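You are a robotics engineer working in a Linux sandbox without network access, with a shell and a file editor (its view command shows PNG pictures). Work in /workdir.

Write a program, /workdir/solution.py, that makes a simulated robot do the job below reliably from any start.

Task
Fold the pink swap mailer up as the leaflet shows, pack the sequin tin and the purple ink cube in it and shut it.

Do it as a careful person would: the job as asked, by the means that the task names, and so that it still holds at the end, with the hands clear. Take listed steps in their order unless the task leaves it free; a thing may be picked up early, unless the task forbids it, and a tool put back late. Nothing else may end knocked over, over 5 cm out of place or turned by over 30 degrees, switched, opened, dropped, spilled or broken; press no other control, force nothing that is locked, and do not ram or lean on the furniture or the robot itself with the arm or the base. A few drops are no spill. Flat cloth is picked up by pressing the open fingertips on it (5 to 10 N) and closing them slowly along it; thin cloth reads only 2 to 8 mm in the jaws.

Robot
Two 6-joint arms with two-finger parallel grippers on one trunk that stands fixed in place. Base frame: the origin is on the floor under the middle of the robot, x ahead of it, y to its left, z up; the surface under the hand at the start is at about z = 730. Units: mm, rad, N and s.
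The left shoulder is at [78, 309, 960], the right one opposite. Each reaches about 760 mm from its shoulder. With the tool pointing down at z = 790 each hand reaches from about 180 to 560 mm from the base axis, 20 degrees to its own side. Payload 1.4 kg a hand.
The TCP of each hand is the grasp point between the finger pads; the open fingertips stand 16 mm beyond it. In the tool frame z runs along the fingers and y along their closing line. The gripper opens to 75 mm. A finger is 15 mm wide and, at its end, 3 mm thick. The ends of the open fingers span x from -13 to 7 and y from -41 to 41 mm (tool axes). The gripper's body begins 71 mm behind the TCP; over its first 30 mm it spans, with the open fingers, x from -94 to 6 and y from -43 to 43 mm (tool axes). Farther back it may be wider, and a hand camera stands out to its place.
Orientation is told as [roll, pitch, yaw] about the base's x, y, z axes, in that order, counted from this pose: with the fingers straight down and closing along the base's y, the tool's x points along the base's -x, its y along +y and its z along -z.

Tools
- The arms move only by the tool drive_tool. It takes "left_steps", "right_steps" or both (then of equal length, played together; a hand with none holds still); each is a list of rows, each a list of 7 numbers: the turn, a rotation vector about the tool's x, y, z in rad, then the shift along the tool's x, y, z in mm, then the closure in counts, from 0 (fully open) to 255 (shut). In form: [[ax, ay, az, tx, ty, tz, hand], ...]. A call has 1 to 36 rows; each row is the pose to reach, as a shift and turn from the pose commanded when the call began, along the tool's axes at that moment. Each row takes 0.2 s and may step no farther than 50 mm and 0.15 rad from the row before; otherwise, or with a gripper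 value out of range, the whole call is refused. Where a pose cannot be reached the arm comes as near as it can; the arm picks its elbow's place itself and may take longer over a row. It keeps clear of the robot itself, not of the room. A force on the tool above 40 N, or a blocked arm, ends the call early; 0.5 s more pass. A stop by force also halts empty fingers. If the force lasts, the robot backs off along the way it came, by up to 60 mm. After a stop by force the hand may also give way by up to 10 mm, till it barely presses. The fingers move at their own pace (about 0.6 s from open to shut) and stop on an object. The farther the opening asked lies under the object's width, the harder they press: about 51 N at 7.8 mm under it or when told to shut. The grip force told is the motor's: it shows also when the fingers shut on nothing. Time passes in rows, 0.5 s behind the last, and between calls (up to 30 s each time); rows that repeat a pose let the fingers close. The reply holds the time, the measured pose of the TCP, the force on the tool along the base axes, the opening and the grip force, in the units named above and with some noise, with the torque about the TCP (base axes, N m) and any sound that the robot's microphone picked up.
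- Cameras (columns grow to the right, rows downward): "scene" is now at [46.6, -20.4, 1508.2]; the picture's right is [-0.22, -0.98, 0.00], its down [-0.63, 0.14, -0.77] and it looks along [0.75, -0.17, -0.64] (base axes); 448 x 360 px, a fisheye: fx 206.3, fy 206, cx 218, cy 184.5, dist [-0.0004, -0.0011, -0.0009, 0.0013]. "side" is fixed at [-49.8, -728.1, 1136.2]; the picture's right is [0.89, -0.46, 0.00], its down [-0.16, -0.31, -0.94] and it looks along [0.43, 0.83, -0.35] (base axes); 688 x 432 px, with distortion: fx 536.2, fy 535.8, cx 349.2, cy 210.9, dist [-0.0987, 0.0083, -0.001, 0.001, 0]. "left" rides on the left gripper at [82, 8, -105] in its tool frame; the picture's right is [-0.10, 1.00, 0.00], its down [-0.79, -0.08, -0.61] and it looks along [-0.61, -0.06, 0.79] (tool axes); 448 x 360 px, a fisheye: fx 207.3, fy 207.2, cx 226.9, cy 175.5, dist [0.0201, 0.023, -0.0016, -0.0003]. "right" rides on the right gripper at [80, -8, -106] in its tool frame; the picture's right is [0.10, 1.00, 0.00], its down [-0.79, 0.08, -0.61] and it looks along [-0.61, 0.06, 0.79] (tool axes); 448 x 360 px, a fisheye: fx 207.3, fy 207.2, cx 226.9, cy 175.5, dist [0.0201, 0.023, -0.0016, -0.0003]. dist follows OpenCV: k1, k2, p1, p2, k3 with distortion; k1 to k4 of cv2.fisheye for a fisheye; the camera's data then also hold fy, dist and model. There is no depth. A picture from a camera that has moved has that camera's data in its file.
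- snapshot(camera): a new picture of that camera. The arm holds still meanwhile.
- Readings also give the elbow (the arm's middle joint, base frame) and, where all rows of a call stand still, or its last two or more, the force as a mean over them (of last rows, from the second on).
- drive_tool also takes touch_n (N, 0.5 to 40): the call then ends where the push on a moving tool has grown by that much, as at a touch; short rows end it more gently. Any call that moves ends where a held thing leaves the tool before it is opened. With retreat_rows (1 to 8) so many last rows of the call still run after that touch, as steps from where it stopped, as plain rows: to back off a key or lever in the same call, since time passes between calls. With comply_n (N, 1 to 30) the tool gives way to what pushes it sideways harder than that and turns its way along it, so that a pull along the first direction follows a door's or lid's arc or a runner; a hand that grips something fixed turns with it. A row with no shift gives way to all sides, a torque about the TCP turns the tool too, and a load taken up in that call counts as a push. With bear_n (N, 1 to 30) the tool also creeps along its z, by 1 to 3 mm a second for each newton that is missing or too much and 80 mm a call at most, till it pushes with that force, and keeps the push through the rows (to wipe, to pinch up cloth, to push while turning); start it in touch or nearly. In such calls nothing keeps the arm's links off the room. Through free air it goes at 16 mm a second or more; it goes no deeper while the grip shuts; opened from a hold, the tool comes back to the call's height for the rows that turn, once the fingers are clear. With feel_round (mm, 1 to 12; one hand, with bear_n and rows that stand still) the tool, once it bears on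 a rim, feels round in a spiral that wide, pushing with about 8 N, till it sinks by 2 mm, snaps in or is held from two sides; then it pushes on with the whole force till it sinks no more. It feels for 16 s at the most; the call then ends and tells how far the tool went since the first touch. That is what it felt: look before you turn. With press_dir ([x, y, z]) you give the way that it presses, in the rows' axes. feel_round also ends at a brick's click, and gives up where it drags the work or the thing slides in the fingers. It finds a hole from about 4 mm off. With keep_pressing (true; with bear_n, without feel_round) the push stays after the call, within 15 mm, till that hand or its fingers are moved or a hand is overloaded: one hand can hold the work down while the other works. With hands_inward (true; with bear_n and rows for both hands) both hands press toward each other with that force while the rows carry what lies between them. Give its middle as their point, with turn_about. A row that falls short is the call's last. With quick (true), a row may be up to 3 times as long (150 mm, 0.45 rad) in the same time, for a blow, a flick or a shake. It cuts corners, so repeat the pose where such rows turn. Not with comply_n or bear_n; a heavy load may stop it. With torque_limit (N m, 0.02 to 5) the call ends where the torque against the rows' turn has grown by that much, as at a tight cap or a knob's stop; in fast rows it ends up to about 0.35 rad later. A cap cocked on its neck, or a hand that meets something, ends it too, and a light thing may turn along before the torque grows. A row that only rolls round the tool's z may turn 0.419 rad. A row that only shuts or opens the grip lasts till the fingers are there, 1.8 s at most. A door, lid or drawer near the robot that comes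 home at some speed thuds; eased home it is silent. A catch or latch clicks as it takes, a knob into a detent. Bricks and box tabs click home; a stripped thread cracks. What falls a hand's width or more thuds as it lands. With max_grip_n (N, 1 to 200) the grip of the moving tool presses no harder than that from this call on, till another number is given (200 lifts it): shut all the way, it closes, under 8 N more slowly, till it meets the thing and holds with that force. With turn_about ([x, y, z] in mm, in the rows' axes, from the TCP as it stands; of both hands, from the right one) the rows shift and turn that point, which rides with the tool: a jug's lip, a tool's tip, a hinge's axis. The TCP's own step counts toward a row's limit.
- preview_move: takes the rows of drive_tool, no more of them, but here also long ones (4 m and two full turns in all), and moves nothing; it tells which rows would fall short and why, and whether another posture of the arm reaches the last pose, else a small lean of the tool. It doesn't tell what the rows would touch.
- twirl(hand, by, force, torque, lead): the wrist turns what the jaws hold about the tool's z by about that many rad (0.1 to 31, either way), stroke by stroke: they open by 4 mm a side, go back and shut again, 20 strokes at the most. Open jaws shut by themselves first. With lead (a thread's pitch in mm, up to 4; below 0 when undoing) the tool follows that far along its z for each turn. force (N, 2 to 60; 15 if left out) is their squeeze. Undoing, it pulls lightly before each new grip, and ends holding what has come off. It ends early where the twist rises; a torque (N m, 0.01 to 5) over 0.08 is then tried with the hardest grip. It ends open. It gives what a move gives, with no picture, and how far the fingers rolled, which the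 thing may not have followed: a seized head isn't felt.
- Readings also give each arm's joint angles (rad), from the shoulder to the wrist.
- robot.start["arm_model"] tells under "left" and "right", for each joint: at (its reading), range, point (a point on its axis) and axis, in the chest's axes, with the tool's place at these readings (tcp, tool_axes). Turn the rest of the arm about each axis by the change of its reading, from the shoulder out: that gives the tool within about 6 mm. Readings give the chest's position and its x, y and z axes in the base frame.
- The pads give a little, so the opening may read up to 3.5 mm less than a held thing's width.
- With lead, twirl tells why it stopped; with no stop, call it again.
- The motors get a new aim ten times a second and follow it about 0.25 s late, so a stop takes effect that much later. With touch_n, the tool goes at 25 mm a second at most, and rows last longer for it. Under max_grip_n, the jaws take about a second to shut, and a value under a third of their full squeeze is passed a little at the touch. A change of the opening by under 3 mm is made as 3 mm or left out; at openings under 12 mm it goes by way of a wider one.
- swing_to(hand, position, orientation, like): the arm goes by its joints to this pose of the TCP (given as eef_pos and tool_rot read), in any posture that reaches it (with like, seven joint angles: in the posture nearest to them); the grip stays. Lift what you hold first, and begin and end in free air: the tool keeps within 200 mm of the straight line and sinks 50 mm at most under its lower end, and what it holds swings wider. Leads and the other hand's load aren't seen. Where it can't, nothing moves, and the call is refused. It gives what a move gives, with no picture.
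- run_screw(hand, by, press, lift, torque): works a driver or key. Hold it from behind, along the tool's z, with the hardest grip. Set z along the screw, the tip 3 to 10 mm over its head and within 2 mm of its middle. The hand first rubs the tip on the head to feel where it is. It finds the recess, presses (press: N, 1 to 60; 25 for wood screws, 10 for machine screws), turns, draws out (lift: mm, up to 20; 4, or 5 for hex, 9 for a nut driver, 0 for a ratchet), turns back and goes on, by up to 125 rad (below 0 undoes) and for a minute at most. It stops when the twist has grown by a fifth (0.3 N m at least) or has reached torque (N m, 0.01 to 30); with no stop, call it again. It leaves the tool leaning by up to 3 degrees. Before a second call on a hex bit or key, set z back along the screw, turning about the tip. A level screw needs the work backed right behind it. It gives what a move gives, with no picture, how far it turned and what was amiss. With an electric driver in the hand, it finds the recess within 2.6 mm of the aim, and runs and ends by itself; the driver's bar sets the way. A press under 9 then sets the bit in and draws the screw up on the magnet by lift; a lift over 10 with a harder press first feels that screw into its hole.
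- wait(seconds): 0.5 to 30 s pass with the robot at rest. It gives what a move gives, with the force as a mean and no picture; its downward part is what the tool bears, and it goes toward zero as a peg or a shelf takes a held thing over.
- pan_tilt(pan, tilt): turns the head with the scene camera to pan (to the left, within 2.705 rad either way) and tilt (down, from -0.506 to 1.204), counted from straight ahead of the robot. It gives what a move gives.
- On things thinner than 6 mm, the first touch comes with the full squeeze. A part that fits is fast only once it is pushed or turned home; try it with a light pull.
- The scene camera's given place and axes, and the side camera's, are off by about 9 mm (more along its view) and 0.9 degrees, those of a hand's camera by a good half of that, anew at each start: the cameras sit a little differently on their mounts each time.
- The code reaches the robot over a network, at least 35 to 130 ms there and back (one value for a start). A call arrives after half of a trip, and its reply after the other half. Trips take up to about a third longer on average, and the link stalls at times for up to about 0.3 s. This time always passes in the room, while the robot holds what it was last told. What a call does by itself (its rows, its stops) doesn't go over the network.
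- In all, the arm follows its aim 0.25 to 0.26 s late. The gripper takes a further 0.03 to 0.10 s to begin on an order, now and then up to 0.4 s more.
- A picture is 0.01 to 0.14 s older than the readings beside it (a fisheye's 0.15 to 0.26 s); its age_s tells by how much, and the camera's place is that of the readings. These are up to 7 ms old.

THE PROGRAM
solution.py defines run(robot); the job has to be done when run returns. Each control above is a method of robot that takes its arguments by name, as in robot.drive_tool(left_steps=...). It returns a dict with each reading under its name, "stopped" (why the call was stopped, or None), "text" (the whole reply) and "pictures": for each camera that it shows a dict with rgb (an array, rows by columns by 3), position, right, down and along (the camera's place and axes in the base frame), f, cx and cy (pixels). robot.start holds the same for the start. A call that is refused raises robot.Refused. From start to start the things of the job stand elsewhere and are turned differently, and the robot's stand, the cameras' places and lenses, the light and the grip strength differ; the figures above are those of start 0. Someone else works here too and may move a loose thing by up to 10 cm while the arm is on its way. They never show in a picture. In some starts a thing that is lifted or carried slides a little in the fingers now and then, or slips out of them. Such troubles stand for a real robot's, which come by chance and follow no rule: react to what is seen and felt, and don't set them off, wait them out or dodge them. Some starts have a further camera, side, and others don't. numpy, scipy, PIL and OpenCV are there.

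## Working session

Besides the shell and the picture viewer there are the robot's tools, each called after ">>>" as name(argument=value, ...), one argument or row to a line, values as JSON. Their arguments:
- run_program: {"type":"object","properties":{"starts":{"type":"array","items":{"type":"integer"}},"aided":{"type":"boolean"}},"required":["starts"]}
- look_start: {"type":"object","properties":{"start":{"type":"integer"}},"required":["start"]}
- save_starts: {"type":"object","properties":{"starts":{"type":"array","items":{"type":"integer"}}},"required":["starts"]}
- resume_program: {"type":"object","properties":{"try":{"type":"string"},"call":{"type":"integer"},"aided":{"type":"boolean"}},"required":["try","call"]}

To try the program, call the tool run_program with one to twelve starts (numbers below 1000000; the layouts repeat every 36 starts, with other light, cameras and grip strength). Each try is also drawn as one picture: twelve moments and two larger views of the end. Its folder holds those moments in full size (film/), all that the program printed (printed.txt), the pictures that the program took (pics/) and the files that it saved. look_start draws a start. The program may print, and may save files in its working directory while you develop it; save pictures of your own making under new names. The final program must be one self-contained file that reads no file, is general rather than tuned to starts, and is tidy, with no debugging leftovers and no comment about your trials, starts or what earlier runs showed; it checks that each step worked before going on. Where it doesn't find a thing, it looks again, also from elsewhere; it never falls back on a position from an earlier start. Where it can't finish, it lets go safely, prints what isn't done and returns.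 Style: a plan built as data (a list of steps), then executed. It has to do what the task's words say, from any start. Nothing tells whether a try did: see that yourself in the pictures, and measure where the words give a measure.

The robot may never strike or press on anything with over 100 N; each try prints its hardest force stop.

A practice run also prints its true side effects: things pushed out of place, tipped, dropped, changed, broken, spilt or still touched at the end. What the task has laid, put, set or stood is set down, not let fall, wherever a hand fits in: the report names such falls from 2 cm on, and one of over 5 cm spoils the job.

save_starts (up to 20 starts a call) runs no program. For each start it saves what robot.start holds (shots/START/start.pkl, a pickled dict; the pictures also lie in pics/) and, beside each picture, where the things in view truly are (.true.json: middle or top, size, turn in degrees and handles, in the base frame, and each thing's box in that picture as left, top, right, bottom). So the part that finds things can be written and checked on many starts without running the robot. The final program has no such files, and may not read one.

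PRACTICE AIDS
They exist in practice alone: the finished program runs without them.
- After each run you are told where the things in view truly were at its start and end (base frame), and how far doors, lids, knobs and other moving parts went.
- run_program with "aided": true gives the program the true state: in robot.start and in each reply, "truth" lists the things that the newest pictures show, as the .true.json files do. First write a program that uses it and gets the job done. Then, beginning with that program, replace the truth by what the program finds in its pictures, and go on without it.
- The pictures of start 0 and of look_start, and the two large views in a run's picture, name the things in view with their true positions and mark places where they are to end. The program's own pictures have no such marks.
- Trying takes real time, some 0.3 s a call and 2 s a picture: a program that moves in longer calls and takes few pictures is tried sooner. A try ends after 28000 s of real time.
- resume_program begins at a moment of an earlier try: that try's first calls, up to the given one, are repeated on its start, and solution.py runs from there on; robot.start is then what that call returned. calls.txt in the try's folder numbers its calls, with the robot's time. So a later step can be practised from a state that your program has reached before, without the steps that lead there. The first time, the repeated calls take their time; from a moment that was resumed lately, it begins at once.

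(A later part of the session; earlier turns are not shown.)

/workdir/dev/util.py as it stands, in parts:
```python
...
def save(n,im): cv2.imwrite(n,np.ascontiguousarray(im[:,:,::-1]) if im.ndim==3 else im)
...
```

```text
truly, parts that move: pink swap mailer left front ear turns from 90 (shut) to 0 (open) degrees: -0 at the start, -0 to 155.4 on the way, 89.4 at the end; pink swap mailer left inner wall turns from 90 (shut) to 0 (open) degrees: -0 at the start, -0.4 to 106.5 on the way, 89.8 at the end; pink swap mailer front wall turns from 90 (shut) to 0 (open) degrees: 0 at the start, 0 to 90.5 on the way, 89.1 at the end; pink swap mailer left wall top turns from 90 (shut) to 0 (open) degrees: -0 at the start, -0.5 to 103.4 on the way, 89.3 at the end; pink swap mailer left back ear turns from 90 (shut) to 0 (open) degrees: 0 at the start, -61.7 to 147.1 on the way, 89.4 at the end; pink swap mailer left outer wall turns from 90 (shut) to 0 (open) degrees: -0 at the start, -0 to 90.5 on the way, 89.4 at the end; pink swap mailer left lid wing turns from 90 (shut) to 0 (open) degrees: 0 at the start, 0 to 159.9 on the way, 93.3 at the end; pink swap mailer right front ear turns from 90 (shut) to 0 (open) degrees: -0 at the start, -0 to 154.5 on the way, 89.4 at the end
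The mailer is folded, packed and shut.

start 7094: the program ran to its end; ended at 926 s after 491 calls; force stops 0; side effects: none; picture: runs/125_start7094/film.png
truly, at the start (base frame, mm): pink swap mailer middle [389.0, 26.0, 731.0], turned -57.0 degrees; sequin tin middle [431.0, -280.0, 739.0], turned 89.0 degrees; pink swap mailer inside top [393.0, 29.0, 732.0], turned -57.0 degrees; purple ink cube middle [520.0, 297.0, 739.0], turned 111.0 degrees; pink swap mailer right front ear middle [381.0, -98.0, 731.0], turned to -0.0 degrees (shut 90.0, open 0.0); teal pennant middle [332.0, 485.0, 738.0], turned -90.0 degrees; pink swap mailer front wall middle [326.0, -14.0, 731.0], turned to 0.0 degrees (shut 90.0, open 0.0); pink pennant middle [332.0, 585.0, 738.0], turned -90.0 degrees; pink swap mailer right outer wall middle [446.0, -62.0, 731.0], turned to -0.0 degrees (shut 90.0, open 0.0); purple pennant middle [402.0, 460.0, 738.0], turned -90.0 degrees; pink swap mailer right wall top middle [460.0, -84.0, 731.0], turned to -0.0 degrees (shut 90.0, open 0.0); yellow pennant middle [402.0, 535.0, 738.0], turned -90.0 degrees; pink swap mailer right inner wall middle [474.0, -106.0, 731.0], turned to -0.0 degrees (shut 90.0, open 0.0); beige release board middle [437.0, 532.0, 732.0], turned -90.0 degrees; pink swap mailer left front ear middle [274.0, 72.0, 731.0], turned to -0.0 degrees (shut 90.0, open 0.0); letter r sticker middle [472.0, 485.0, 738.0], turned -90.0 degrees
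truly, at the end (base frame, mm): pink swap mailer middle [419.0, 15.0, 731.0], turned -89.0 degrees; sequin tin middle [409.0, -9.0, 741.0], turned 89.0 degrees; pink swap mailer inside top [423.0, 15.0, 732.0], turned -89.0 degrees; purple ink cube middle [419.0, 40.0, 741.0], turned 92.0 degrees; teal pennant middle [332.0, 485.0, 738.0], turned -90.0 degrees; purple pennant middle [402.0, 460.0, 738.0], turned -90.0 degrees; yellow pennant middle [402.0, 535.0, 738.0], turned -90.0 degrees; pink pennant middle [332.0, 585.0, 738.0], turned -90.0 degrees; beige release board middle [437.0, 532.0, 732.0], turned -90.0 degrees; letter r sticker middle [472.0, 485.0, 738.0], turned -90.0 degrees; letter c sticker middle [472.0, 585.0, 738.0], turned -90.0 degrees; letter t sticker middle [542.0, 460.0, 738.0], turned -90.0 degrees; letter u sticker middle [542.0, 535.0, 738.0], turned -90.0 degrees; pink swap mailer left wall top middle [418.0, 94.0, 779.0], turned to 89.5 degrees (shut 90.0, open 0.0); pink swap mailer left front ear middle [388.0, 93.0, 754.0], turned to 89.4 degrees (shut 90.0, open 0.0); pink swap mailer left outer wall middle [418.0, 96.0, 755.0], turned to 89.4 degrees (shut 90.0, open 0.0)
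truly, parts that move: pink swap mailer right front ear turns from 90 (shut) to 0 (open) degrees: -0 at the start, -0.3 to 156.2 on the way, 89.4 at the end; pink swap mailer front wall turns from 90 (shut) to 0 (open) degrees: 0 at the start, 0 to 90.6 on the way, 89 at the end; pink swap mailer right outer wall turns from 90 (shut) to 0 (open) degrees: -0 at the start, -0 to 90.5 on the way, 89.4 at the end; pink swap mailer right wall top turns from 90 (shut) to 0 (open) degrees: -0 at the start, -0 to 103.8 on the way, 89.7 at the end; pink swap mailer right inner wall turns from 90 (shut) to 0 (open) degrees: -0 at the start, -0 to 107.7 on the way, 89.4 at the end; pink swap mailer left front ear turns from 90 (shut) to 0 (open) degrees: -0 at the start, -0 to 156.1 on the way, 89.4 at the end; pink swap mailer left inner wall turns from 90 (shut) to 0 (open) degrees: -0 at the start, -0.8 to 106.8 on the way, 89.6 at the end; pink swap mailer left wall top turns from 90 (shut) to 0 (open) degrees: -0 at the start, -1 to 102.4 on the way, 89.5 at the end
The mailer is folded, packed and shut.

start 7131: the program ran to its end; ended at 972 s after 526 calls; force stops 0; side effects: none; picture: runs/125_start7131/film.png
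truly, at the start (base frame, mm): pink swap mailer middle [379.0, 140.0, 731.0], turned 154.0 degrees; sequin tin middle [322.0, -252.0, 739.0], turned 106.0 degrees; pink swap mailer inside top [377.0, 137.0, 732.0], turned 154.0 degrees; purple ink cube middle [318.0, 309.0, 739.0], turned -180.0 degrees; pink swap mailer tuck flap middle [284.0, -57.0, 731.0], turned to -0.0 degrees (shut 90.0, open 0.0); pink swap mailer lid middle [315.0, 6.0, 731.0], turned to -0.0 degrees (shut 90.0, open 0.0); pink swap mailer right front ear middle [321.0, 250.0, 731.0], turned to -0.0 degrees (shut 90.0, open 0.0); pink swap mailer right lid wing middle [233.0, 44.0, 731.0], turned to 0.0 degrees (shut 90.0, open 0.0); pink swap mailer right outer wall middle [285.0, 186.0, 731.0], turned to -0.0 degrees (shut 90.0, open 0.0); pink swap mailer right wall top middle [261.0, 197.0, 731.0], turned to -0.0 degrees (shut 90.0, open 0.0); pink swap mailer left lid wing middle [395.0, -34.0, 731.0], turned to 0.0 degrees (shut 90.0, open 0.0); pink swap mailer right inner wall middle [238.0, 209.0, 731.0], turned to -0.0 degrees (shut 90.0, open 0.0); pink swap mailer back wall middle [347.0, 73.0, 731.0], turned to -0.0 degrees (shut 90.0, open 0.0); pink swap mailer front wall middle [412.0, 208.0, 731.0], turned to 0.0 degrees (shut 90.0, open 0.0); pink swap mailer right back ear middle [257.0, 118.0, 731.0], turned to 0.0 degrees (shut 90.0, open 0.0); pink swap mailer left back ear middle [438.0, 31.0, 731.0], turned to 0.0 degrees (shut 90.0, open 0.0)
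truly, at the end (base frame, mm): pink swap mailer middle [444.0, 9.0, 731.0], turned -100.0 degrees; sequin tin middle [432.0, -14.0, 741.0], turned 53.0 degrees; pink swap mailer inside top [448.0, 8.0, 732.0], turned -100.0 degrees; purple ink cube middle [442.0, 36.0, 741.0], turned -10.0 degrees; teal pennant middle [332.0, 535.0, 738.0], turned -90.0 degrees; purple pennant middle [402.0, 510.0, 738.0], turned -90.0 degrees; yellow pennant middle [402.0, 585.0, 738.0], turned -90.0 degrees; letter r sticker middle [472.0, 535.0, 738.0], turned -90.0 degrees; beige release board middle [437.0, 582.0, 732.0], turned -90.0 degrees; pink pennant middle [332.0, 635.0, 738.0], turned -90.0 degrees; letter t sticker middle [542.0, 510.0, 738.0], turned -90.0 degrees; letter c sticker middle [472.0, 635.0, 738.0], turned -90.0 degrees; letter u sticker middle [542.0, 585.0, 738.0], turned -90.0 degrees; pink swap mailer left front ear middle [429.0, 92.0, 754.0], turned to 89.4 degrees (shut 90.0, open 0.0); pink swap mailer left wall top middle [458.0, 87.0, 779.0], turned to 89.0 degrees (shut 90.0, open 0.0); pink swap mailer right wall top middle [431.0, -68.0, 779.0], turned to 89.8 degrees (shut 90.0, open 0.0)
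truly, parts that move: pink swap mailer tuck flap turns from 90 (shut) to 0 (open) degrees: -0 at the start, -10.9 to 121.8 on the way, 88.5 at the end; pink swap mailer lid turns from 90 (shut) to 0 (open) degrees: -0 at the start, -37.6 to 91 on the way, 90.9 at the end; pink swap mailer right front ear turns from 90 (shut) to 0 (open) degrees: -0 at the start, -0 to 151.5 on the way, 89.4 at the end; pink swap mailer right lid wing turns from 90 (shut) to 0 (open) degrees: 0 at the start, 0 to 165.5 on the way, 96.8 at the end; pink swap mailer right outer wall turns from 90 (shut) to 0 (open) degrees: -0 at the start, -0 to 90.5 on the way, 89.4 at the end; pink swap mailer right wall top turns from 90 (shut) to 0 (open) degrees: -0 at the start, -0 to 103.7 on the way, 89.8 at the end; pink swap mailer left lid wing turns from 90 (shut) to 0 (open) degrees: 0 at the start, 0 to 161.4 on the way, 94.3 at the end; pink swap mailer right inner wall turns from 90 (shut) to 0 (open) degrees: -0 at the start, -0 to 107.8 on the way, 89.4 at the end
The mailer is folded, packed and shut.

start 7168: the program ran to its end; ended at 995 s after 531 calls; force stops 0; side effects: none; picture: runs/125_start7168/film.png
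truly, at the start (base frame, mm): pink swap mailer middle [432.0, -82.0, 731.0], turned -164.0 degrees; sequin tin middle [594.0, -280.0, 739.0], turned 173.0 degrees; pink swap mailer inside top [433.0, -86.0, 732.0], turned -164.0 degrees; purple ink cube middle [531.0, 227.0, 739.0], turned 149.0 degrees; pink pennant middle [382.0, 535.0, 738.0], turned -90.0 degrees; teal pennant middle [382.0, 435.0, 738.0], turned -90.0 degrees; yellow pennant middle [452.0, 485.0, 738.0], turned -90.0 degrees; purple pennant middle [452.0, 410.0, 738.0], turned -90.0 degrees; beige release board middle [487.0, 482.0, 732.0], turned -90.0 degrees; letter c sticker middle [522.0, 535.0, 738.0], turned -90.0 degrees; letter r sticker middle [522.0, 435.0, 738.0], turned -90.0 degrees; letter u sticker middle [592.0, 485.0, 738.0], turned -90.0 degrees; letter t sticker middle [592.0, 410.0, 738.0], turned -90.0 degrees; layout page middle [482.0, 750.0, 731.0], turned -90.0 degrees; pink swap mailer right lid wing middle [387.0, -251.0, 731.0], turned to 0.0 degrees (shut 90.0, open 0.0); pink swap mailer tuck flap middle [492.0, -293.0, 731.0], turned to -0.0 degrees (shut 90.0, open 0.0)
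truly, at the end (base frame, mm): pink swap mailer middle [424.0, 5.0, 731.0], turned -93.0 degrees; sequin tin middle [415.0, -22.0, 741.0], turned 166.0 degrees; pink swap mailer inside top [428.0, 5.0, 732.0], turned -93.0 degrees; purple ink cube middle [421.0, 30.0, 741.0], turned 178.0 degrees; teal pennant middle [382.0, 435.0, 738.0], turned -90.0 degrees; purple pennant middle [452.0, 410.0, 738.0], turned -90.0 degrees; pink pennant middle [382.0, 535.0, 738.0], turned -90.0 degrees; yellow pennant middle [452.0, 485.0, 738.0], turned -90.0 degrees; beige release board middle [487.0, 482.0, 732.0], turned -90.0 degrees; letter r sticker middle [522.0, 435.0, 738.0], turned -90.0 degrees; letter c sticker middle [522.0, 535.0, 738.0], turned -90.0 degrees; letter t sticker middle [592.0, 410.0, 738.0], turned -90.0 degrees; letter u sticker middle [592.0, 485.0, 738.0], turned -90.0 degrees; pink swap mailer left wall top middle [428.0, 84.0, 779.0], turned to 89.4 degrees (shut 90.0, open 0.0); pink swap mailer left front ear middle [399.0, 85.0, 754.0], turned to 89.4 degrees (shut 90.0, open 0.0); pink swap mailer left outer wall middle [428.0, 86.0, 755.0], turned to 89.4 degrees (shut 90.0, open 0.0)
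truly, parts that move: pink swap mailer right lid wing turns from 90 (shut) to 0 (open) degrees: 0 at the start, 0 to 161.4 on the way, 94.3 at the end; pink swap mailer tuck flap turns from 90 (shut) to 0 (open) degrees: -0 at the start, -9.2 to 123.8 on the way, 88.6 at the end; pink swap mailer right back ear turns from 90 (shut) to 0 (open) degrees: 0 at the start, -56.9 to 145.2 on the way, 89.4 at the end; pink swap mailer lid turns from 90 (shut) to 0 (open) degrees: -0 at the start, -34.8 to 90.9 on the way, 90.9 at the end; pink swap mailer right inner wall turns from 90 (shut) to 0 (open) degrees: -0 at the start, -0 to 107.9 on the way, 90.1 at the end; pink swap mailer right outer wall turns from 90 (shut) to 0 (open) degrees: -0 at the start, -0 to 90.5 on the way, 89.4 at the end; pink swap mailer right wall top turns from 90 (shut) to 0 (open) degrees: -0 at the start, -0 to 103.6 on the way, 89 at the end; pink swap mailer right front ear turns from 90 (shut) to 0 (open) degrees: -0 at the start, -0 to 152 on the way, 89.4 at the end
The mailer is folded, packed and shut.

start 7205: the program ran to its end; ended at 951 s after 511 calls; force stops 0; side effects: none; picture: runs/125_start7205/film.png
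truly, at the start (base frame, mm): pink swap mailer middle [443.0, -74.0, 731.0], turned 110.0 degrees; sequin tin middle [592.0, -319.0, 739.0], turned -104.0 degrees; pink swap mailer inside top [439.0, -76.0, 732.0], turned 110.0 degrees; purple ink cube middle [372.0, 326.0, 739.0], turned 123.0 degrees; pink swap mailer right inner wall middle [388.0, 73.0, 731.0], turned to 0.0 degrees (shut 90.0, open 0.0); pink swap mailer right wall top middle [397.0, 49.0, 731.0], turned to 0.0 degrees (shut 90.0, open 0.0); pink swap mailer right back ear middle [339.0, -6.0, 731.0], turned to 0.0 degrees (shut 90.0, open 0.0); pink swap mailer right outer wall middle [406.0, 24.0, 731.0], turned to -0.0 degrees (shut 90.0, open 0.0); pink swap mailer right lid wing middle [270.0, -43.0, 731.0], turned to 0.0 degrees (shut 90.0, open 0.0); pink swap mailer right front ear middle [477.0, 46.0, 731.0], turned to -0.0 degrees (shut 90.0, open 0.0); pink swap mailer back wall middle [373.0, -100.0, 731.0], turned to -0.0 degrees (shut 90.0, open 0.0); pink swap mailer lid middle [304.0, -126.0, 731.0], turned to -0.0 degrees (shut 90.0, open 0.0); pink swap mailer front wall middle [513.0, -48.0, 731.0], turned to 0.0 degrees (shut 90.0, open 0.0); pink swap mailer tuck flap middle [237.0, -151.0, 731.0], turned to -0.0 degrees (shut 90.0, open 0.0); pink swap mailer left lid wing middle [333.0, -211.0, 731.0], turned to 0.0 degrees (shut 90.0, open 0.0); pink swap mailer left back ear middle [409.0, -194.0, 731.0], turned to 0.0 degrees (shut 90.0, open 0.0)
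truly, at the end (base frame, mm): pink swap mailer middle [418.0, 8.0, 731.0], turned -94.0 degrees; sequin tin middle [402.0, -16.0, 741.0], turned -107.0 degrees; pink swap mailer inside top [422.0, 7.0, 732.0], turned -94.0 degrees; purple ink cube middle [418.0, 32.0, 741.0], turned 84.0 degrees; teal pennant middle [382.0, 535.0, 738.0], turned -90.0 degrees; purple pennant middle [452.0, 510.0, 738.0], turned -90.0 degrees; yellow pennant middle [452.0, 585.0, 738.0], turned -90.0 degrees; pink pennant middle [382.0, 635.0, 738.0], turned -90.0 degrees; letter r sticker middle [522.0, 535.0, 738.0], turned -90.0 degrees; beige release board middle [487.0, 582.0, 732.0], turned -90.0 degrees; letter t sticker middle [592.0, 510.0, 738.0], turned -90.0 degrees; pink swap mailer left wall top middle [424.0, 86.0, 779.0], turned to 88.3 degrees (shut 90.0, open 0.0); letter c sticker middle [522.0, 635.0, 738.0], turned -90.0 degrees; pink swap mailer left front ear middle [395.0, 88.0, 754.0], turned to 89.4 degrees (shut 90.0, open 0.0); pink swap mailer right wall top middle [412.0, -71.0, 779.0], turned to 89.6 degrees (shut 90.0, open 0.0); pink swap mailer right front ear middle [383.0, -69.0, 754.0], turned to 89.4 degrees (shut 90.0, open 0.0)
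truly, parts that move: pink swap mailer right inner wall turns from 90 (shut) to 0 (open) degrees: 0 at the start, 0 to 108.4 on the way, 89.5 at the end; pink swap mailer right wall top turns from 90 (shut) to 0 (open) degrees: 0 at the start, 0 to 103.7 on the way, 89.6 at the end; pink swap mailer right back ear turns from 90 (shut) to 0 (open) degrees: 0 at the start, -56.9 to 149.6 on the way, 89.4 at the end; pink swap mailer right outer wall turns from 90 (shut) to 0 (open) degrees: -0 at the start, -0 to 90.5 on the way, 89.4 at the end; pink swap mailer right lid wing turns from 90 (shut) to 0 (open) degrees: 0 at the start, 0 to 165.1 on the way, 96.5 at the end; pink swap mailer right front ear turns from 90 (shut) to 0 (open) degrees: -0 at the start, -0 to 154.9 on the way, 89.4 at the end; pink swap mailer back wall turns from 90 (shut) to 0 (open) degrees: -0 at the start, -0.1 to 157.6 on the way, 91.4 at the end; pink swap mailer lid turns from 90 (shut) to 0 (open) degrees: -0 at the start, -27.7 to 91 on the way, 91 at the end
The mailer is folded, packed and shut.

start 7242: the program ran to its end; ended at 960 s after 510 calls; force stops 0; side effects: none; picture: runs/125_start7242/film.png
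truly, at the start (base frame, mm): pink swap mailer middle [353.0, 10.0, 731.0], turned -96.0 degrees; sequin tin middle [315.0, -257.0, 739.0], turned -69.0 degrees; pink swap mailer inside top [356.0, 9.0, 732.0], turned -96.0 degrees; purple ink cube middle [566.0, 202.0, 739.0], turned -54.0 degrees; teal pennant middle [332.0, 535.0, 738.0], turned -90.0 degrees; purple pennant middle [402.0, 510.0, 738.0], turned -90.0 degrees; yellow pennant middle [402.0, 585.0, 738.0], turned -90.0 degrees; pink pennant middle [332.0, 635.0, 738.0], turned -90.0 degrees; beige release board middle [437.0, 582.0, 732.0], turned -90.0 degrees; letter r sticker middle [472.0, 535.0, 738.0], turned -90.0 degrees; letter c sticker middle [472.0, 635.0, 738.0], turned -90.0 degrees; pink swap mailer right front ear middle [270.0, -83.0, 731.0], turned to -0.0 degrees (shut 90.0, open 0.0); pink swap mailer right wall top middle [340.0, -121.0, 731.0], turned to -0.0 degrees (shut 90.0, open 0.0); pink swap mailer right outer wall middle [342.0, -95.0, 731.0], turned to -0.0 degrees (shut 90.0, open 0.0); pink swap mailer right inner wall middle [337.0, -146.0, 731.0], turned to -0.0 degrees (shut 90.0, open 0.0); letter t sticker middle [542.0, 510.0, 738.0], turned -90.0 degrees
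truly, at the end (base frame, mm): pink swap mailer middle [428.0, 18.0, 731.0], turned -94.0 degrees; sequin tin middle [420.0, -8.0, 741.0], turned -110.0 degrees; pink swap mailer inside top [432.0, 17.0, 732.0], turned -94.0 degrees; purple ink cube middle [438.0, 41.0, 741.0], turned -5.0 degrees; teal pennant middle [332.0, 535.0, 738.0], turned -90.0 degrees; purple pennant middle [402.0, 510.0, 738.0], turned -90.0 degrees; yellow pennant middle [402.0, 585.0, 738.0], turned -90.0 degrees; letter r sticker middle [472.0, 535.0, 738.0], turned -90.0 degrees; beige release board middle [437.0, 582.0, 732.0], turned -90.0 degrees; pink pennant middle [332.0, 635.0, 738.0], turned -90.0 degrees; letter t sticker middle [542.0, 510.0, 738.0], turned -90.0 degrees; letter c sticker middle [472.0, 635.0, 738.0], turned -90.0 degrees; letter u sticker middle [542.0, 585.0, 738.0], turned -90.0 degrees; pink swap mailer left wall top middle [433.0, 96.0, 779.0], turned to 89.0 degrees (shut 90.0, open 0.0); pink swap mailer left front ear middle [404.0, 98.0, 754.0], turned to 89.4 degrees (shut 90.0, open 0.0); pink swap mailer left outer wall middle [433.0, 98.0, 755.0], turned to 89.4 degrees (shut 90.0, open 0.0)
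truly, parts that move: pink swap mailer right front ear turns from 90 (shut) to 0 (open) degrees: -0 at the start, -0 to 155 on the way, 89.4 at the end; pink swap mailer right wall top turns from 90 (shut) to 0 (open) degrees: -0 at the start, -0 to 103.7 on the way, 89.2 at the end; pink swap mailer right outer wall turns from 90 (shut) to 0 (open) degrees: -0 at the start, -0 to 90.5 on the way, 89.4 at the end; pink swap mailer right inner wall turns from 90 (shut) to 0 (open) degrees: -0 at the start, -0 to 107.7 on the way, 89.9 at the end; pink swap mailer front wall turns from 90 (shut) to 0 (open) degrees: 0 at the start, 0 to 90.5 on the way, 89.1 at the end; pink swap mailer left inner wall turns from 90 (shut) to 0 (open) degrees: -0 at the start, -0.1 to 108.1 on the way, 90.1 at the end; pink swap mailer left wall top turns from 90 (shut) to 0 (open) degrees: -0 at the start, -0.2 to 101 on the way, 89 at the end; pink swap mailer left front ear turns from 90 (shut) to 0 (open) degrees: -0 at the start, -0 to 156.9 on the way, 89.4 at the end
The mailer is folded, packed and shut.

start 7279: the program ran to its end; ended at 985 s after 516 calls; force stops 0; side effects: none; picture: runs/125_start7279/film.png
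truly, at the start (base frame, mm): pink swap mailer middle [407.0, -99.0, 731.0], turned -94.0 degrees; sequin tin middle [412.0, -331.0, 739.0], turned -56.0 degrees; pink swap mailer inside top [411.0, -100.0, 732.0], turned -94.0 degrees; purple ink cube middle [425.0, 238.0, 739.0], turned -61.0 degrees; pink swap mailer left front ear middle [341.0, 6.0, 731.0], turned to -0.0 degrees (shut 90.0, open 0.0); pink swap mailer right front ear middle [326.0, -194.0, 731.0], turned to -0.0 degrees (shut 90.0, open 0.0); pink swap mailer left wall top middle [417.0, 31.0, 731.0], turned to -0.0 degrees (shut 90.0, open 0.0); pink swap mailer left inner wall middle [419.0, 57.0, 731.0], turned to -0.0 degrees (shut 90.0, open 0.0); pink swap mailer left outer wall middle [415.0, 5.0, 731.0], turned to -0.0 degrees (shut 90.0, open 0.0); pink swap mailer right wall top middle [397.0, -230.0, 731.0], turned to -0.0 degrees (shut 90.0, open 0.0); pink swap mailer right inner wall middle [395.0, -256.0, 731.0], turned to -0.0 degrees (shut 90.0, open 0.0); pink swap mailer right outer wall middle [399.0, -204.0, 731.0], turned to -0.0 degrees (shut 90.0, open 0.0); pink swap mailer front wall middle [332.0, -94.0, 731.0], turned to 0.0 degrees (shut 90.0, open 0.0); pink swap mailer right back ear middle [472.0, -205.0, 731.0], turned to 0.0 degrees (shut 90.0, open 0.0); pink swap mailer left back ear middle [488.0, -5.0, 731.0], turned to 0.0 degrees (shut 90.0, open 0.0); pink swap mailer back wall middle [482.0, -105.0, 731.0], turned to -0.0 degrees (shut 90.0, open 0.0)
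truly, at the end (base frame, mm): pink swap mailer middle [426.0, 7.0, 731.0], turned -91.0 degrees; sequin tin middle [418.0, -24.0, 741.0], turned -55.0 degrees; pink swap mailer inside top [430.0, 7.0, 732.0], turned -91.0 degrees; purple ink cube middle [423.0, 30.0, 741.0], turned -93.0 degrees; teal pennant middle [332.0, 485.0, 738.0], turned -90.0 degrees; purple pennant middle [402.0, 460.0, 738.0], turned -90.0 degrees; yellow pennant middle [402.0, 535.0, 738.0], turned -90.0 degrees; letter r sticker middle [472.0, 485.0, 738.0], turned -90.0 degrees; pink pennant middle [332.0, 585.0, 738.0], turned -90.0 degrees; beige release board middle [437.0, 532.0, 732.0], turned -90.0 degrees; letter t sticker middle [542.0, 460.0, 738.0], turned -90.0 degrees; letter c sticker middle [472.0, 585.0, 738.0], turned -90.0 degrees; letter u sticker middle [542.0, 535.0, 738.0], turned -90.0 degrees; pink swap mailer left wall top middle [428.0, 86.0, 779.0], turned to 88.3 degrees (shut 90.0, open 0.0); pink swap mailer left front ear middle [398.0, 86.0, 754.0], turned to 89.4 degrees (shut 90.0, open 0.0); pink swap mailer left outer wall middle [428.0, 88.0, 755.0], turned to 89.4 degrees (shut 90.0, open 0.0)
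truly, parts that move: pink swap mailer left front ear turns from 90 (shut) to 0 (open) degrees: -0 at the start, -0 to 154.6 on the way, 89.4 at the end; pink swap mailer right front ear turns from 90 (shut) to 0 (open) degrees: -0 at the start, -0.1 to 155 on the way, 89.4 at the end; pink swap mailer left wall top turns from 90 (shut) to 0 (open) degrees: -0 at the start, -0.1 to 100.6 on the way, 88.3 at the end; pink swap mailer left inner wall turns from 90 (shut) to 0 (open) degrees: -0 at the start, -0 to 108 on the way, 90.8 at the end; pink swap mailer left outer wall turns from 90 (shut) to 0 (open) degrees: -0 at the start, -0 to 89.7 on the way, 89.4 at the end; pink swap mailer right wall top turns from 90 (shut) to 0 (open) degrees: -0 at the start, -0 to 103.7 on the way, 88.6 at the end; pink swap mailer right inner wall turns from 90 (shut) to 0 (open) degrees: -0 at the start, -0 to 107.1 on the way, 90.5 at the end; pink swap mailer right outer wall turns from 90 (shut) to 0 (open) degrees: -0 at the start, -0 to 90.5 on the way, 89.4 at the end
The mailer is folded, packed and shut.

start 7316: the program ran to its end; ended at 997 s after 547 calls; force stops 0; side effects: none; picture: runs/125_start7316/film.png
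truly, at the start (base frame, mm): pink swap mailer middle [347.0, 42.0, 731.0], turned -96.0 degrees; sequin tin middle [397.0, -184.0, 739.0], turned -117.0 degrees; pink swap mailer inside top [351.0, 42.0, 732.0], turned -96.0 degrees; purple ink cube middle [545.0, 195.0, 739.0], turned 31.0 degrees; teal pennant middle [332.0, 685.0, 738.0], turned -90.0 degrees; purple pennant middle [402.0, 660.0, 738.0], turned -90.0 degrees; yellow pennant middle [402.0, 735.0, 738.0], turned -90.0 degrees; letter r sticker middle [472.0, 685.0, 738.0], turned -90.0 degrees; pink pennant middle [332.0, 785.0, 738.0], turned -90.0 degrees; pink swap mailer left inner wall middle [363.0, 198.0, 731.0], turned to -0.0 degrees (shut 90.0, open 0.0); beige release board middle [437.0, 732.0, 732.0], turned -90.0 degrees; pink swap mailer left wall top middle [360.0, 173.0, 731.0], turned to -0.0 degrees (shut 90.0, open 0.0); pink swap mailer left front ear middle [284.0, 149.0, 731.0], turned to -0.0 degrees (shut 90.0, open 0.0); letter t sticker middle [542.0, 660.0, 738.0], turned -90.0 degrees; pink swap mailer left outer wall middle [357.0, 147.0, 731.0], turned to -0.0 degrees (shut 90.0, open 0.0); pink swap mailer right inner wall middle [331.0, -114.0, 731.0], turned to -0.0 degrees (shut 90.0, open 0.0)
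truly, at the end (base frame, mm): pink swap mailer middle [418.0, 7.0, 731.0], turned -94.0 degrees; sequin tin middle [408.0, -19.0, 741.0], turned -173.0 degrees; pink swap mailer inside top [422.0, 7.0, 732.0], turned -94.0 degrees; purple ink cube middle [426.0, 29.0, 741.0], turned -4.0 degrees; purple pennant middle [402.0, 660.0, 738.0], turned -90.0 degrees; teal pennant middle [332.0, 685.0, 738.0], turned -90.0 degrees; pink swap mailer left wall top middle [423.0, 86.0, 779.0], turned to 89.8 degrees (shut 90.0, open 0.0); pink swap mailer left front ear middle [393.0, 87.0, 754.0], turned to 89.4 degrees (shut 90.0, open 0.0); pink swap mailer right wall top middle [413.0, -71.0, 779.0], turned to 88.9 degrees (shut 90.0, open 0.0); pink swap mailer left outer wall middle [423.0, 88.0, 755.0], turned to 89.4 degrees (shut 90.0, open 0.0); letter r sticker middle [472.0, 685.0, 738.0], turned -90.0 degrees; pink swap mailer right front ear middle [383.0, -69.0, 754.0], turned to 89.4 degrees (shut 90.0, open 0.0); pink swap mailer left inner wall middle [422.0, 83.0, 756.0], turned to 89.3 degrees (shut 90.0, open 0.0); pink swap mailer right outer wall middle [413.0, -74.0, 755.0], turned to 89.4 degrees (shut 90.0, open 0.0); pink swap mailer left lid wing middle [421.0, 77.0, 760.0], turned to 97.2 degrees (shut 90.0, open 0.0); pink swap mailer right inner wall middle [413.0, -69.0, 756.0], turned to 90.3 degrees (shut 90.0, open 0.0)
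truly, parts that move: pink swap mailer left inner wall turns from 90 (shut) to 0 (open) degrees: -0 at the start, -0.8 to 108.2 on the way, 89.3 at the end; pink swap mailer left wall top turns from 90 (shut) to 0 (open) degrees: -0 at the start, -0.9 to 102.2 on the way, 89.8 at the end; pink swap mailer left front ear turns from 90 (shut) to 0 (open) degrees: -0 at the start, -0 to 156.2 on the way, 89.4 at the end; pink swap mailer left outer wall turns from 90 (shut) to 0 (open) degrees: -0 at the start, -0 to 90.2 on the way, 89.4 at the end; pink swap mailer right inner wall turns from 90 (shut) to 0 (open) degrees: -0 at the start, -0 to 106.1 on the way, 90.3 at the end; pink swap mailer left back ear turns from 90 (shut) to 0 (open) degrees: 0 at the start, -64.2 to 148.5 on the way, 89.4 at the end; pink swap mailer front wall turns from 90 (shut) to 0 (open) degrees: 0 at the start, 0 to 90.6 on the way, 89.1 at the end; pink swap mailer right wall top turns from 90 (shut) to 0 (open) degrees: -0 at the start, -0 to 103.6 on the way, 88.9 at the end
The mailer is folded, packed and shut.

start 7353: the program ran to its end; ended at 1003 s after 523 calls; force stops 0; side effects: none; picture: runs/125_start7353/film.png
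truly, at the start (base frame, mm): pink swap mailer middle [413.0, -225.0, 731.0], turned 50.0 degrees; sequin tin middle [302.0, -431.0, 739.0], turned 18.0 degrees; pink swap mailer inside top [410.0, -222.0, 732.0], turned 50.0 degrees; purple ink cube middle [421.0, 53.0, 739.0], turned 38.0 degrees; pink swap mailer left front ear middle [405.0, -349.0, 731.0], turned to -0.0 degrees (shut 90.0, open 0.0); pink swap mailer tuck flap middle [245.0, -84.0, 731.0], turned to -0.0 degrees (shut 90.0, open 0.0); pink swap mailer left inner wall middle [312.0, -345.0, 731.0], turned to -0.0 degrees (shut 90.0, open 0.0); pink swap mailer left wall top middle [329.0, -326.0, 731.0], turned to -0.0 degrees (shut 90.0, open 0.0); pink swap mailer right lid wing middle [355.0, -59.0, 731.0], turned to 0.0 degrees (shut 90.0, open 0.0); pink swap mailer left outer wall middle [345.0, -305.0, 731.0], turned to -0.0 degrees (shut 90.0, open 0.0); pink swap mailer lid middle [299.0, -129.0, 731.0], turned to -0.0 degrees (shut 90.0, open 0.0); pink swap mailer front wall middle [470.0, -273.0, 731.0], turned to 0.0 degrees (shut 90.0, open 0.0); pink swap mailer left back ear middle [292.0, -255.0, 731.0], turned to 0.0 degrees (shut 90.0, open 0.0); pink swap mailer right back ear middle [421.0, -101.0, 731.0], turned to 0.0 degrees (shut 90.0, open 0.0); pink swap mailer back wall middle [355.0, -177.0, 731.0], turned to -0.0 degrees (shut 90.0, open 0.0); pink swap mailer left lid wing middle [239.0, -197.0, 731.0], turned to 0.0 degrees (shut 90.0, open 0.0)
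truly, at the end (base frame, mm): pink swap mailer middle [425.0, 1.0, 731.0], turned -92.0 degrees; sequin tin middle [418.0, -27.0, 741.0], turned 85.0 degrees; pink swap mailer inside top [429.0, 1.0, 732.0], turned -92.0 degrees; purple ink cube middle [433.0, 22.0, 741.0], turned 88.0 degrees; teal pennant middle [282.0, 435.0, 738.0], turned -90.0 degrees; purple pennant middle [352.0, 410.0, 738.0], turned -90.0 degrees; yellow pennant middle [352.0, 485.0, 738.0], turned -90.0 degrees; letter r sticker middle [422.0, 435.0, 738.0], turned -90.0 degrees; beige release board middle [387.0, 482.0, 732.0], turned -90.0 degrees; pink pennant middle [282.0, 535.0, 738.0], turned -90.0 degrees; letter c sticker middle [422.0, 535.0, 738.0], turned -90.0 degrees; letter t sticker middle [492.0, 410.0, 738.0], turned -90.0 degrees; letter u sticker middle [492.0, 485.0, 738.0], turned -90.0 degrees; pink swap mailer left wall top middle [427.0, 80.0, 779.0], turned to 88.8 degrees (shut 90.0, open 0.0); pink swap mailer left front ear middle [398.0, 81.0, 754.0], turned to 89.4 degrees (shut 90.0, open 0.0); pink swap mailer right wall top middle [422.0, -78.0, 779.0], turned to 88.8 degrees (shut 90.0, open 0.0)
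truly, parts that move: pink swap mailer left front ear turns from 90 (shut) to 0 (open) degrees: -0 at the start, -0 to 154.8 on the way, 89.4 at the end; pink swap mailer tuck flap turns from 90 (shut) to 0 (open) degrees: -0 at the start, -10.4 to 124 on the way, 88.6 at the end; pink swap mailer left inner wall turns from 90 (shut) to 0 (open) degrees: -0 at the start, -0.3 to 107.8 on the way, 90.3 at the end; pink swap mailer left wall top turns from 90 (shut) to 0 (open) degrees: -0 at the start, -0.5 to 101 on the way, 88.8 at the end; pink swap mailer right lid wing turns from 90 (shut) to 0 (open) degrees: 0 at the start, 0 to 167.2 on the way, 97.9 at the end; pink swap mailer left outer wall turns from 90 (shut) to 0 (open) degrees: -0 at the start, -0 to 90.5 on the way, 89.4 at the end; pink swap mailer lid turns from 90 (shut) to 0 (open) degrees: -0 at the start, -39.7 to 90.9 on the way, 90.9 at the end; pink swap mailer front wall turns from 90 (shut) to 0 (open) degrees: 0 at the start, 0 to 90.7 on the way, 89.1 at the end
The mailer is folded, packed and shut.

start 7390: the program ran to its end; ended at 976 s after 516 calls; force stops 0; side effects: none; picture: runs/125_start7390/film.png
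truly, at the start (base frame, mm): pink swap mailer middle [479.0, 41.0, 731.0], turned -123.0 degrees; sequin tin middle [473.0, -222.0, 739.0], turned 29.0 degrees; pink swap mailer inside top [483.0, 39.0, 732.0], turned -123.0 degrees; purple ink cube middle [463.0, 285.0, 739.0], turned 143.0 degrees; pink swap mailer right inner wall middle [394.0, -90.0, 731.0], turned to -0.0 degrees (shut 90.0, open 0.0); pink swap mailer right wall top middle [408.0, -69.0, 731.0], turned to -0.0 degrees (shut 90.0, open 0.0); pink swap mailer right outer wall middle [422.0, -47.0, 731.0], turned to -0.0 degrees (shut 90.0, open 0.0); pink swap mailer left front ear middle [472.0, 165.0, 731.0], turned to -0.0 degrees (shut 90.0, open 0.0); pink swap mailer front wall middle [417.0, 82.0, 731.0], turned to 0.0 degrees (shut 90.0, open 0.0); pink swap mailer right back ear middle [486.0, -83.0, 731.0], turned to 0.0 degrees (shut 90.0, open 0.0); pink swap mailer right front ear middle [363.0, -3.0, 731.0], turned to -0.0 degrees (shut 90.0, open 0.0); pink swap mailer right lid wing middle [556.0, -116.0, 731.0], turned to 0.0 degrees (shut 90.0, open 0.0); pink swap mailer left outer wall middle [537.0, 129.0, 731.0], turned to -0.0 degrees (shut 90.0, open 0.0); pink swap mailer left wall top middle [551.0, 151.0, 731.0], turned to -0.0 degrees (shut 90.0, open 0.0); pink swap mailer left inner wall middle [565.0, 173.0, 731.0], turned to -0.0 degrees (shut 90.0, open 0.0); pink swap mailer back wall middle [542.0, 0.0, 731.0], turned to -0.0 degrees (shut 90.0, open 0.0)
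truly, at the end (base frame, mm): pink swap mailer middle [429.0, 4.0, 731.0], turned -93.0 degrees; sequin tin middle [419.0, -22.0, 741.0], turned 15.0 degrees; pink swap mailer inside top [433.0, 3.0, 732.0], turned -93.0 degrees; purple ink cube middle [428.0, 27.0, 741.0], turned 176.0 degrees; teal pennant middle [382.0, 635.0, 738.0], turned -90.0 degrees; purple pennant middle [452.0, 610.0, 738.0], turned -90.0 degrees; pink swap mailer left wall top middle [433.0, 82.0, 779.0], turned to 88.4 degrees (shut 90.0, open 0.0); letter r sticker middle [522.0, 635.0, 738.0], turned -90.0 degrees; yellow pennant middle [452.0, 685.0, 738.0], turned -90.0 degrees; pink swap mailer left front ear middle [404.0, 84.0, 754.0], turned to 89.4 degrees (shut 90.0, open 0.0); pink swap mailer left outer wall middle [433.0, 84.0, 755.0], turned to 89.4 degrees (shut 90.0, open 0.0); pink swap mailer left inner wall middle [433.0, 79.0, 756.0], turned to 90.7 degrees (shut 90.0, open 0.0); pink swap mailer right wall top middle [425.0, -75.0, 779.0], turned to 89.0 degrees (shut 90.0, open 0.0); pink swap mailer left lid wing middle [431.0, 75.0, 759.0], turned to 93.8 degrees (shut 90.0, open 0.0); beige release board middle [487.0, 682.0, 732.0], turned -90.0 degrees; pink swap mailer right front ear middle [396.0, -73.0, 754.0], turned to 89.4 degrees (shut 90.0, open 0.0)
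truly, parts that move: pink swap mailer right inner wall turns from 90 (shut) to 0 (open) degrees: -0 at the start, -0 to 106.8 on the way, 90.2 at the end; pink swap mailer right wall top turns from 90 (shut) to 0 (open) degrees: -0 at the start, -0 to 102.7 on the way, 89 at the end; pink swap mailer right outer wall turns from 90 (shut) to 0 (open) degrees: -0 at the start, -0 to 90.5 on the way, 89.4 at the end; pink swap mailer left front ear turns from 90 (shut) to 0 (open) degrees: -0 at the start, -0 to 152.3 on the way, 89.4 at the end; pink swap mailer front wall turns from 90 (shut) to 0 (open) degrees: 0 at the start, 0 to 90.7 on the way, 89 at the end; pink swap mailer right back ear turns from 90 (shut) to 0 (open) degrees: 0 at the start, -35.9 to 146.4 on the way, 89.4 at the end; pink swap mailer right front ear turns from 90 (shut) to 0 (open) degrees: -0 at the start, -0.3 to 154.6 on the way, 89.4 at the end; pink swap mailer right lid wing turns from 90 (shut) to 0 (open) degrees: 0 at the start, 0 to 161.9 on the way, 94.6 at the end
The mailer is folded, packed and shut.
```

```bash
cd /workdir; cat > /tmp/ends2.py <<'E'
import sys,glob
from PIL import Image,ImageDraw
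run=sys.argv[1]
ds=sorted(glob.glob(f'/workdir/runs/{run}_start*'))
c=4; w,h=450,330
W=Image.new('RGB',(w*c,h*((len(ds)+c-1)//c)))
for i,d in enumerate(ds):
    f=sorted(glob.glob(d+'/film/*.png'))[-1]
    im=Image.open(f).convert('RGB').crop((140,60,500,324))
    im=im.resize((w,h),Image.LANCZOS); ImageDraw.Draw(im).text((3,3),d.split('/')[-1],fill='yellow'); W.paste(im,(w*(i%c),h*(i//c)))
W.save('/tmp/m.png')
E
python3 /tmp/ends2.py 125
```

```text
(no output)
```

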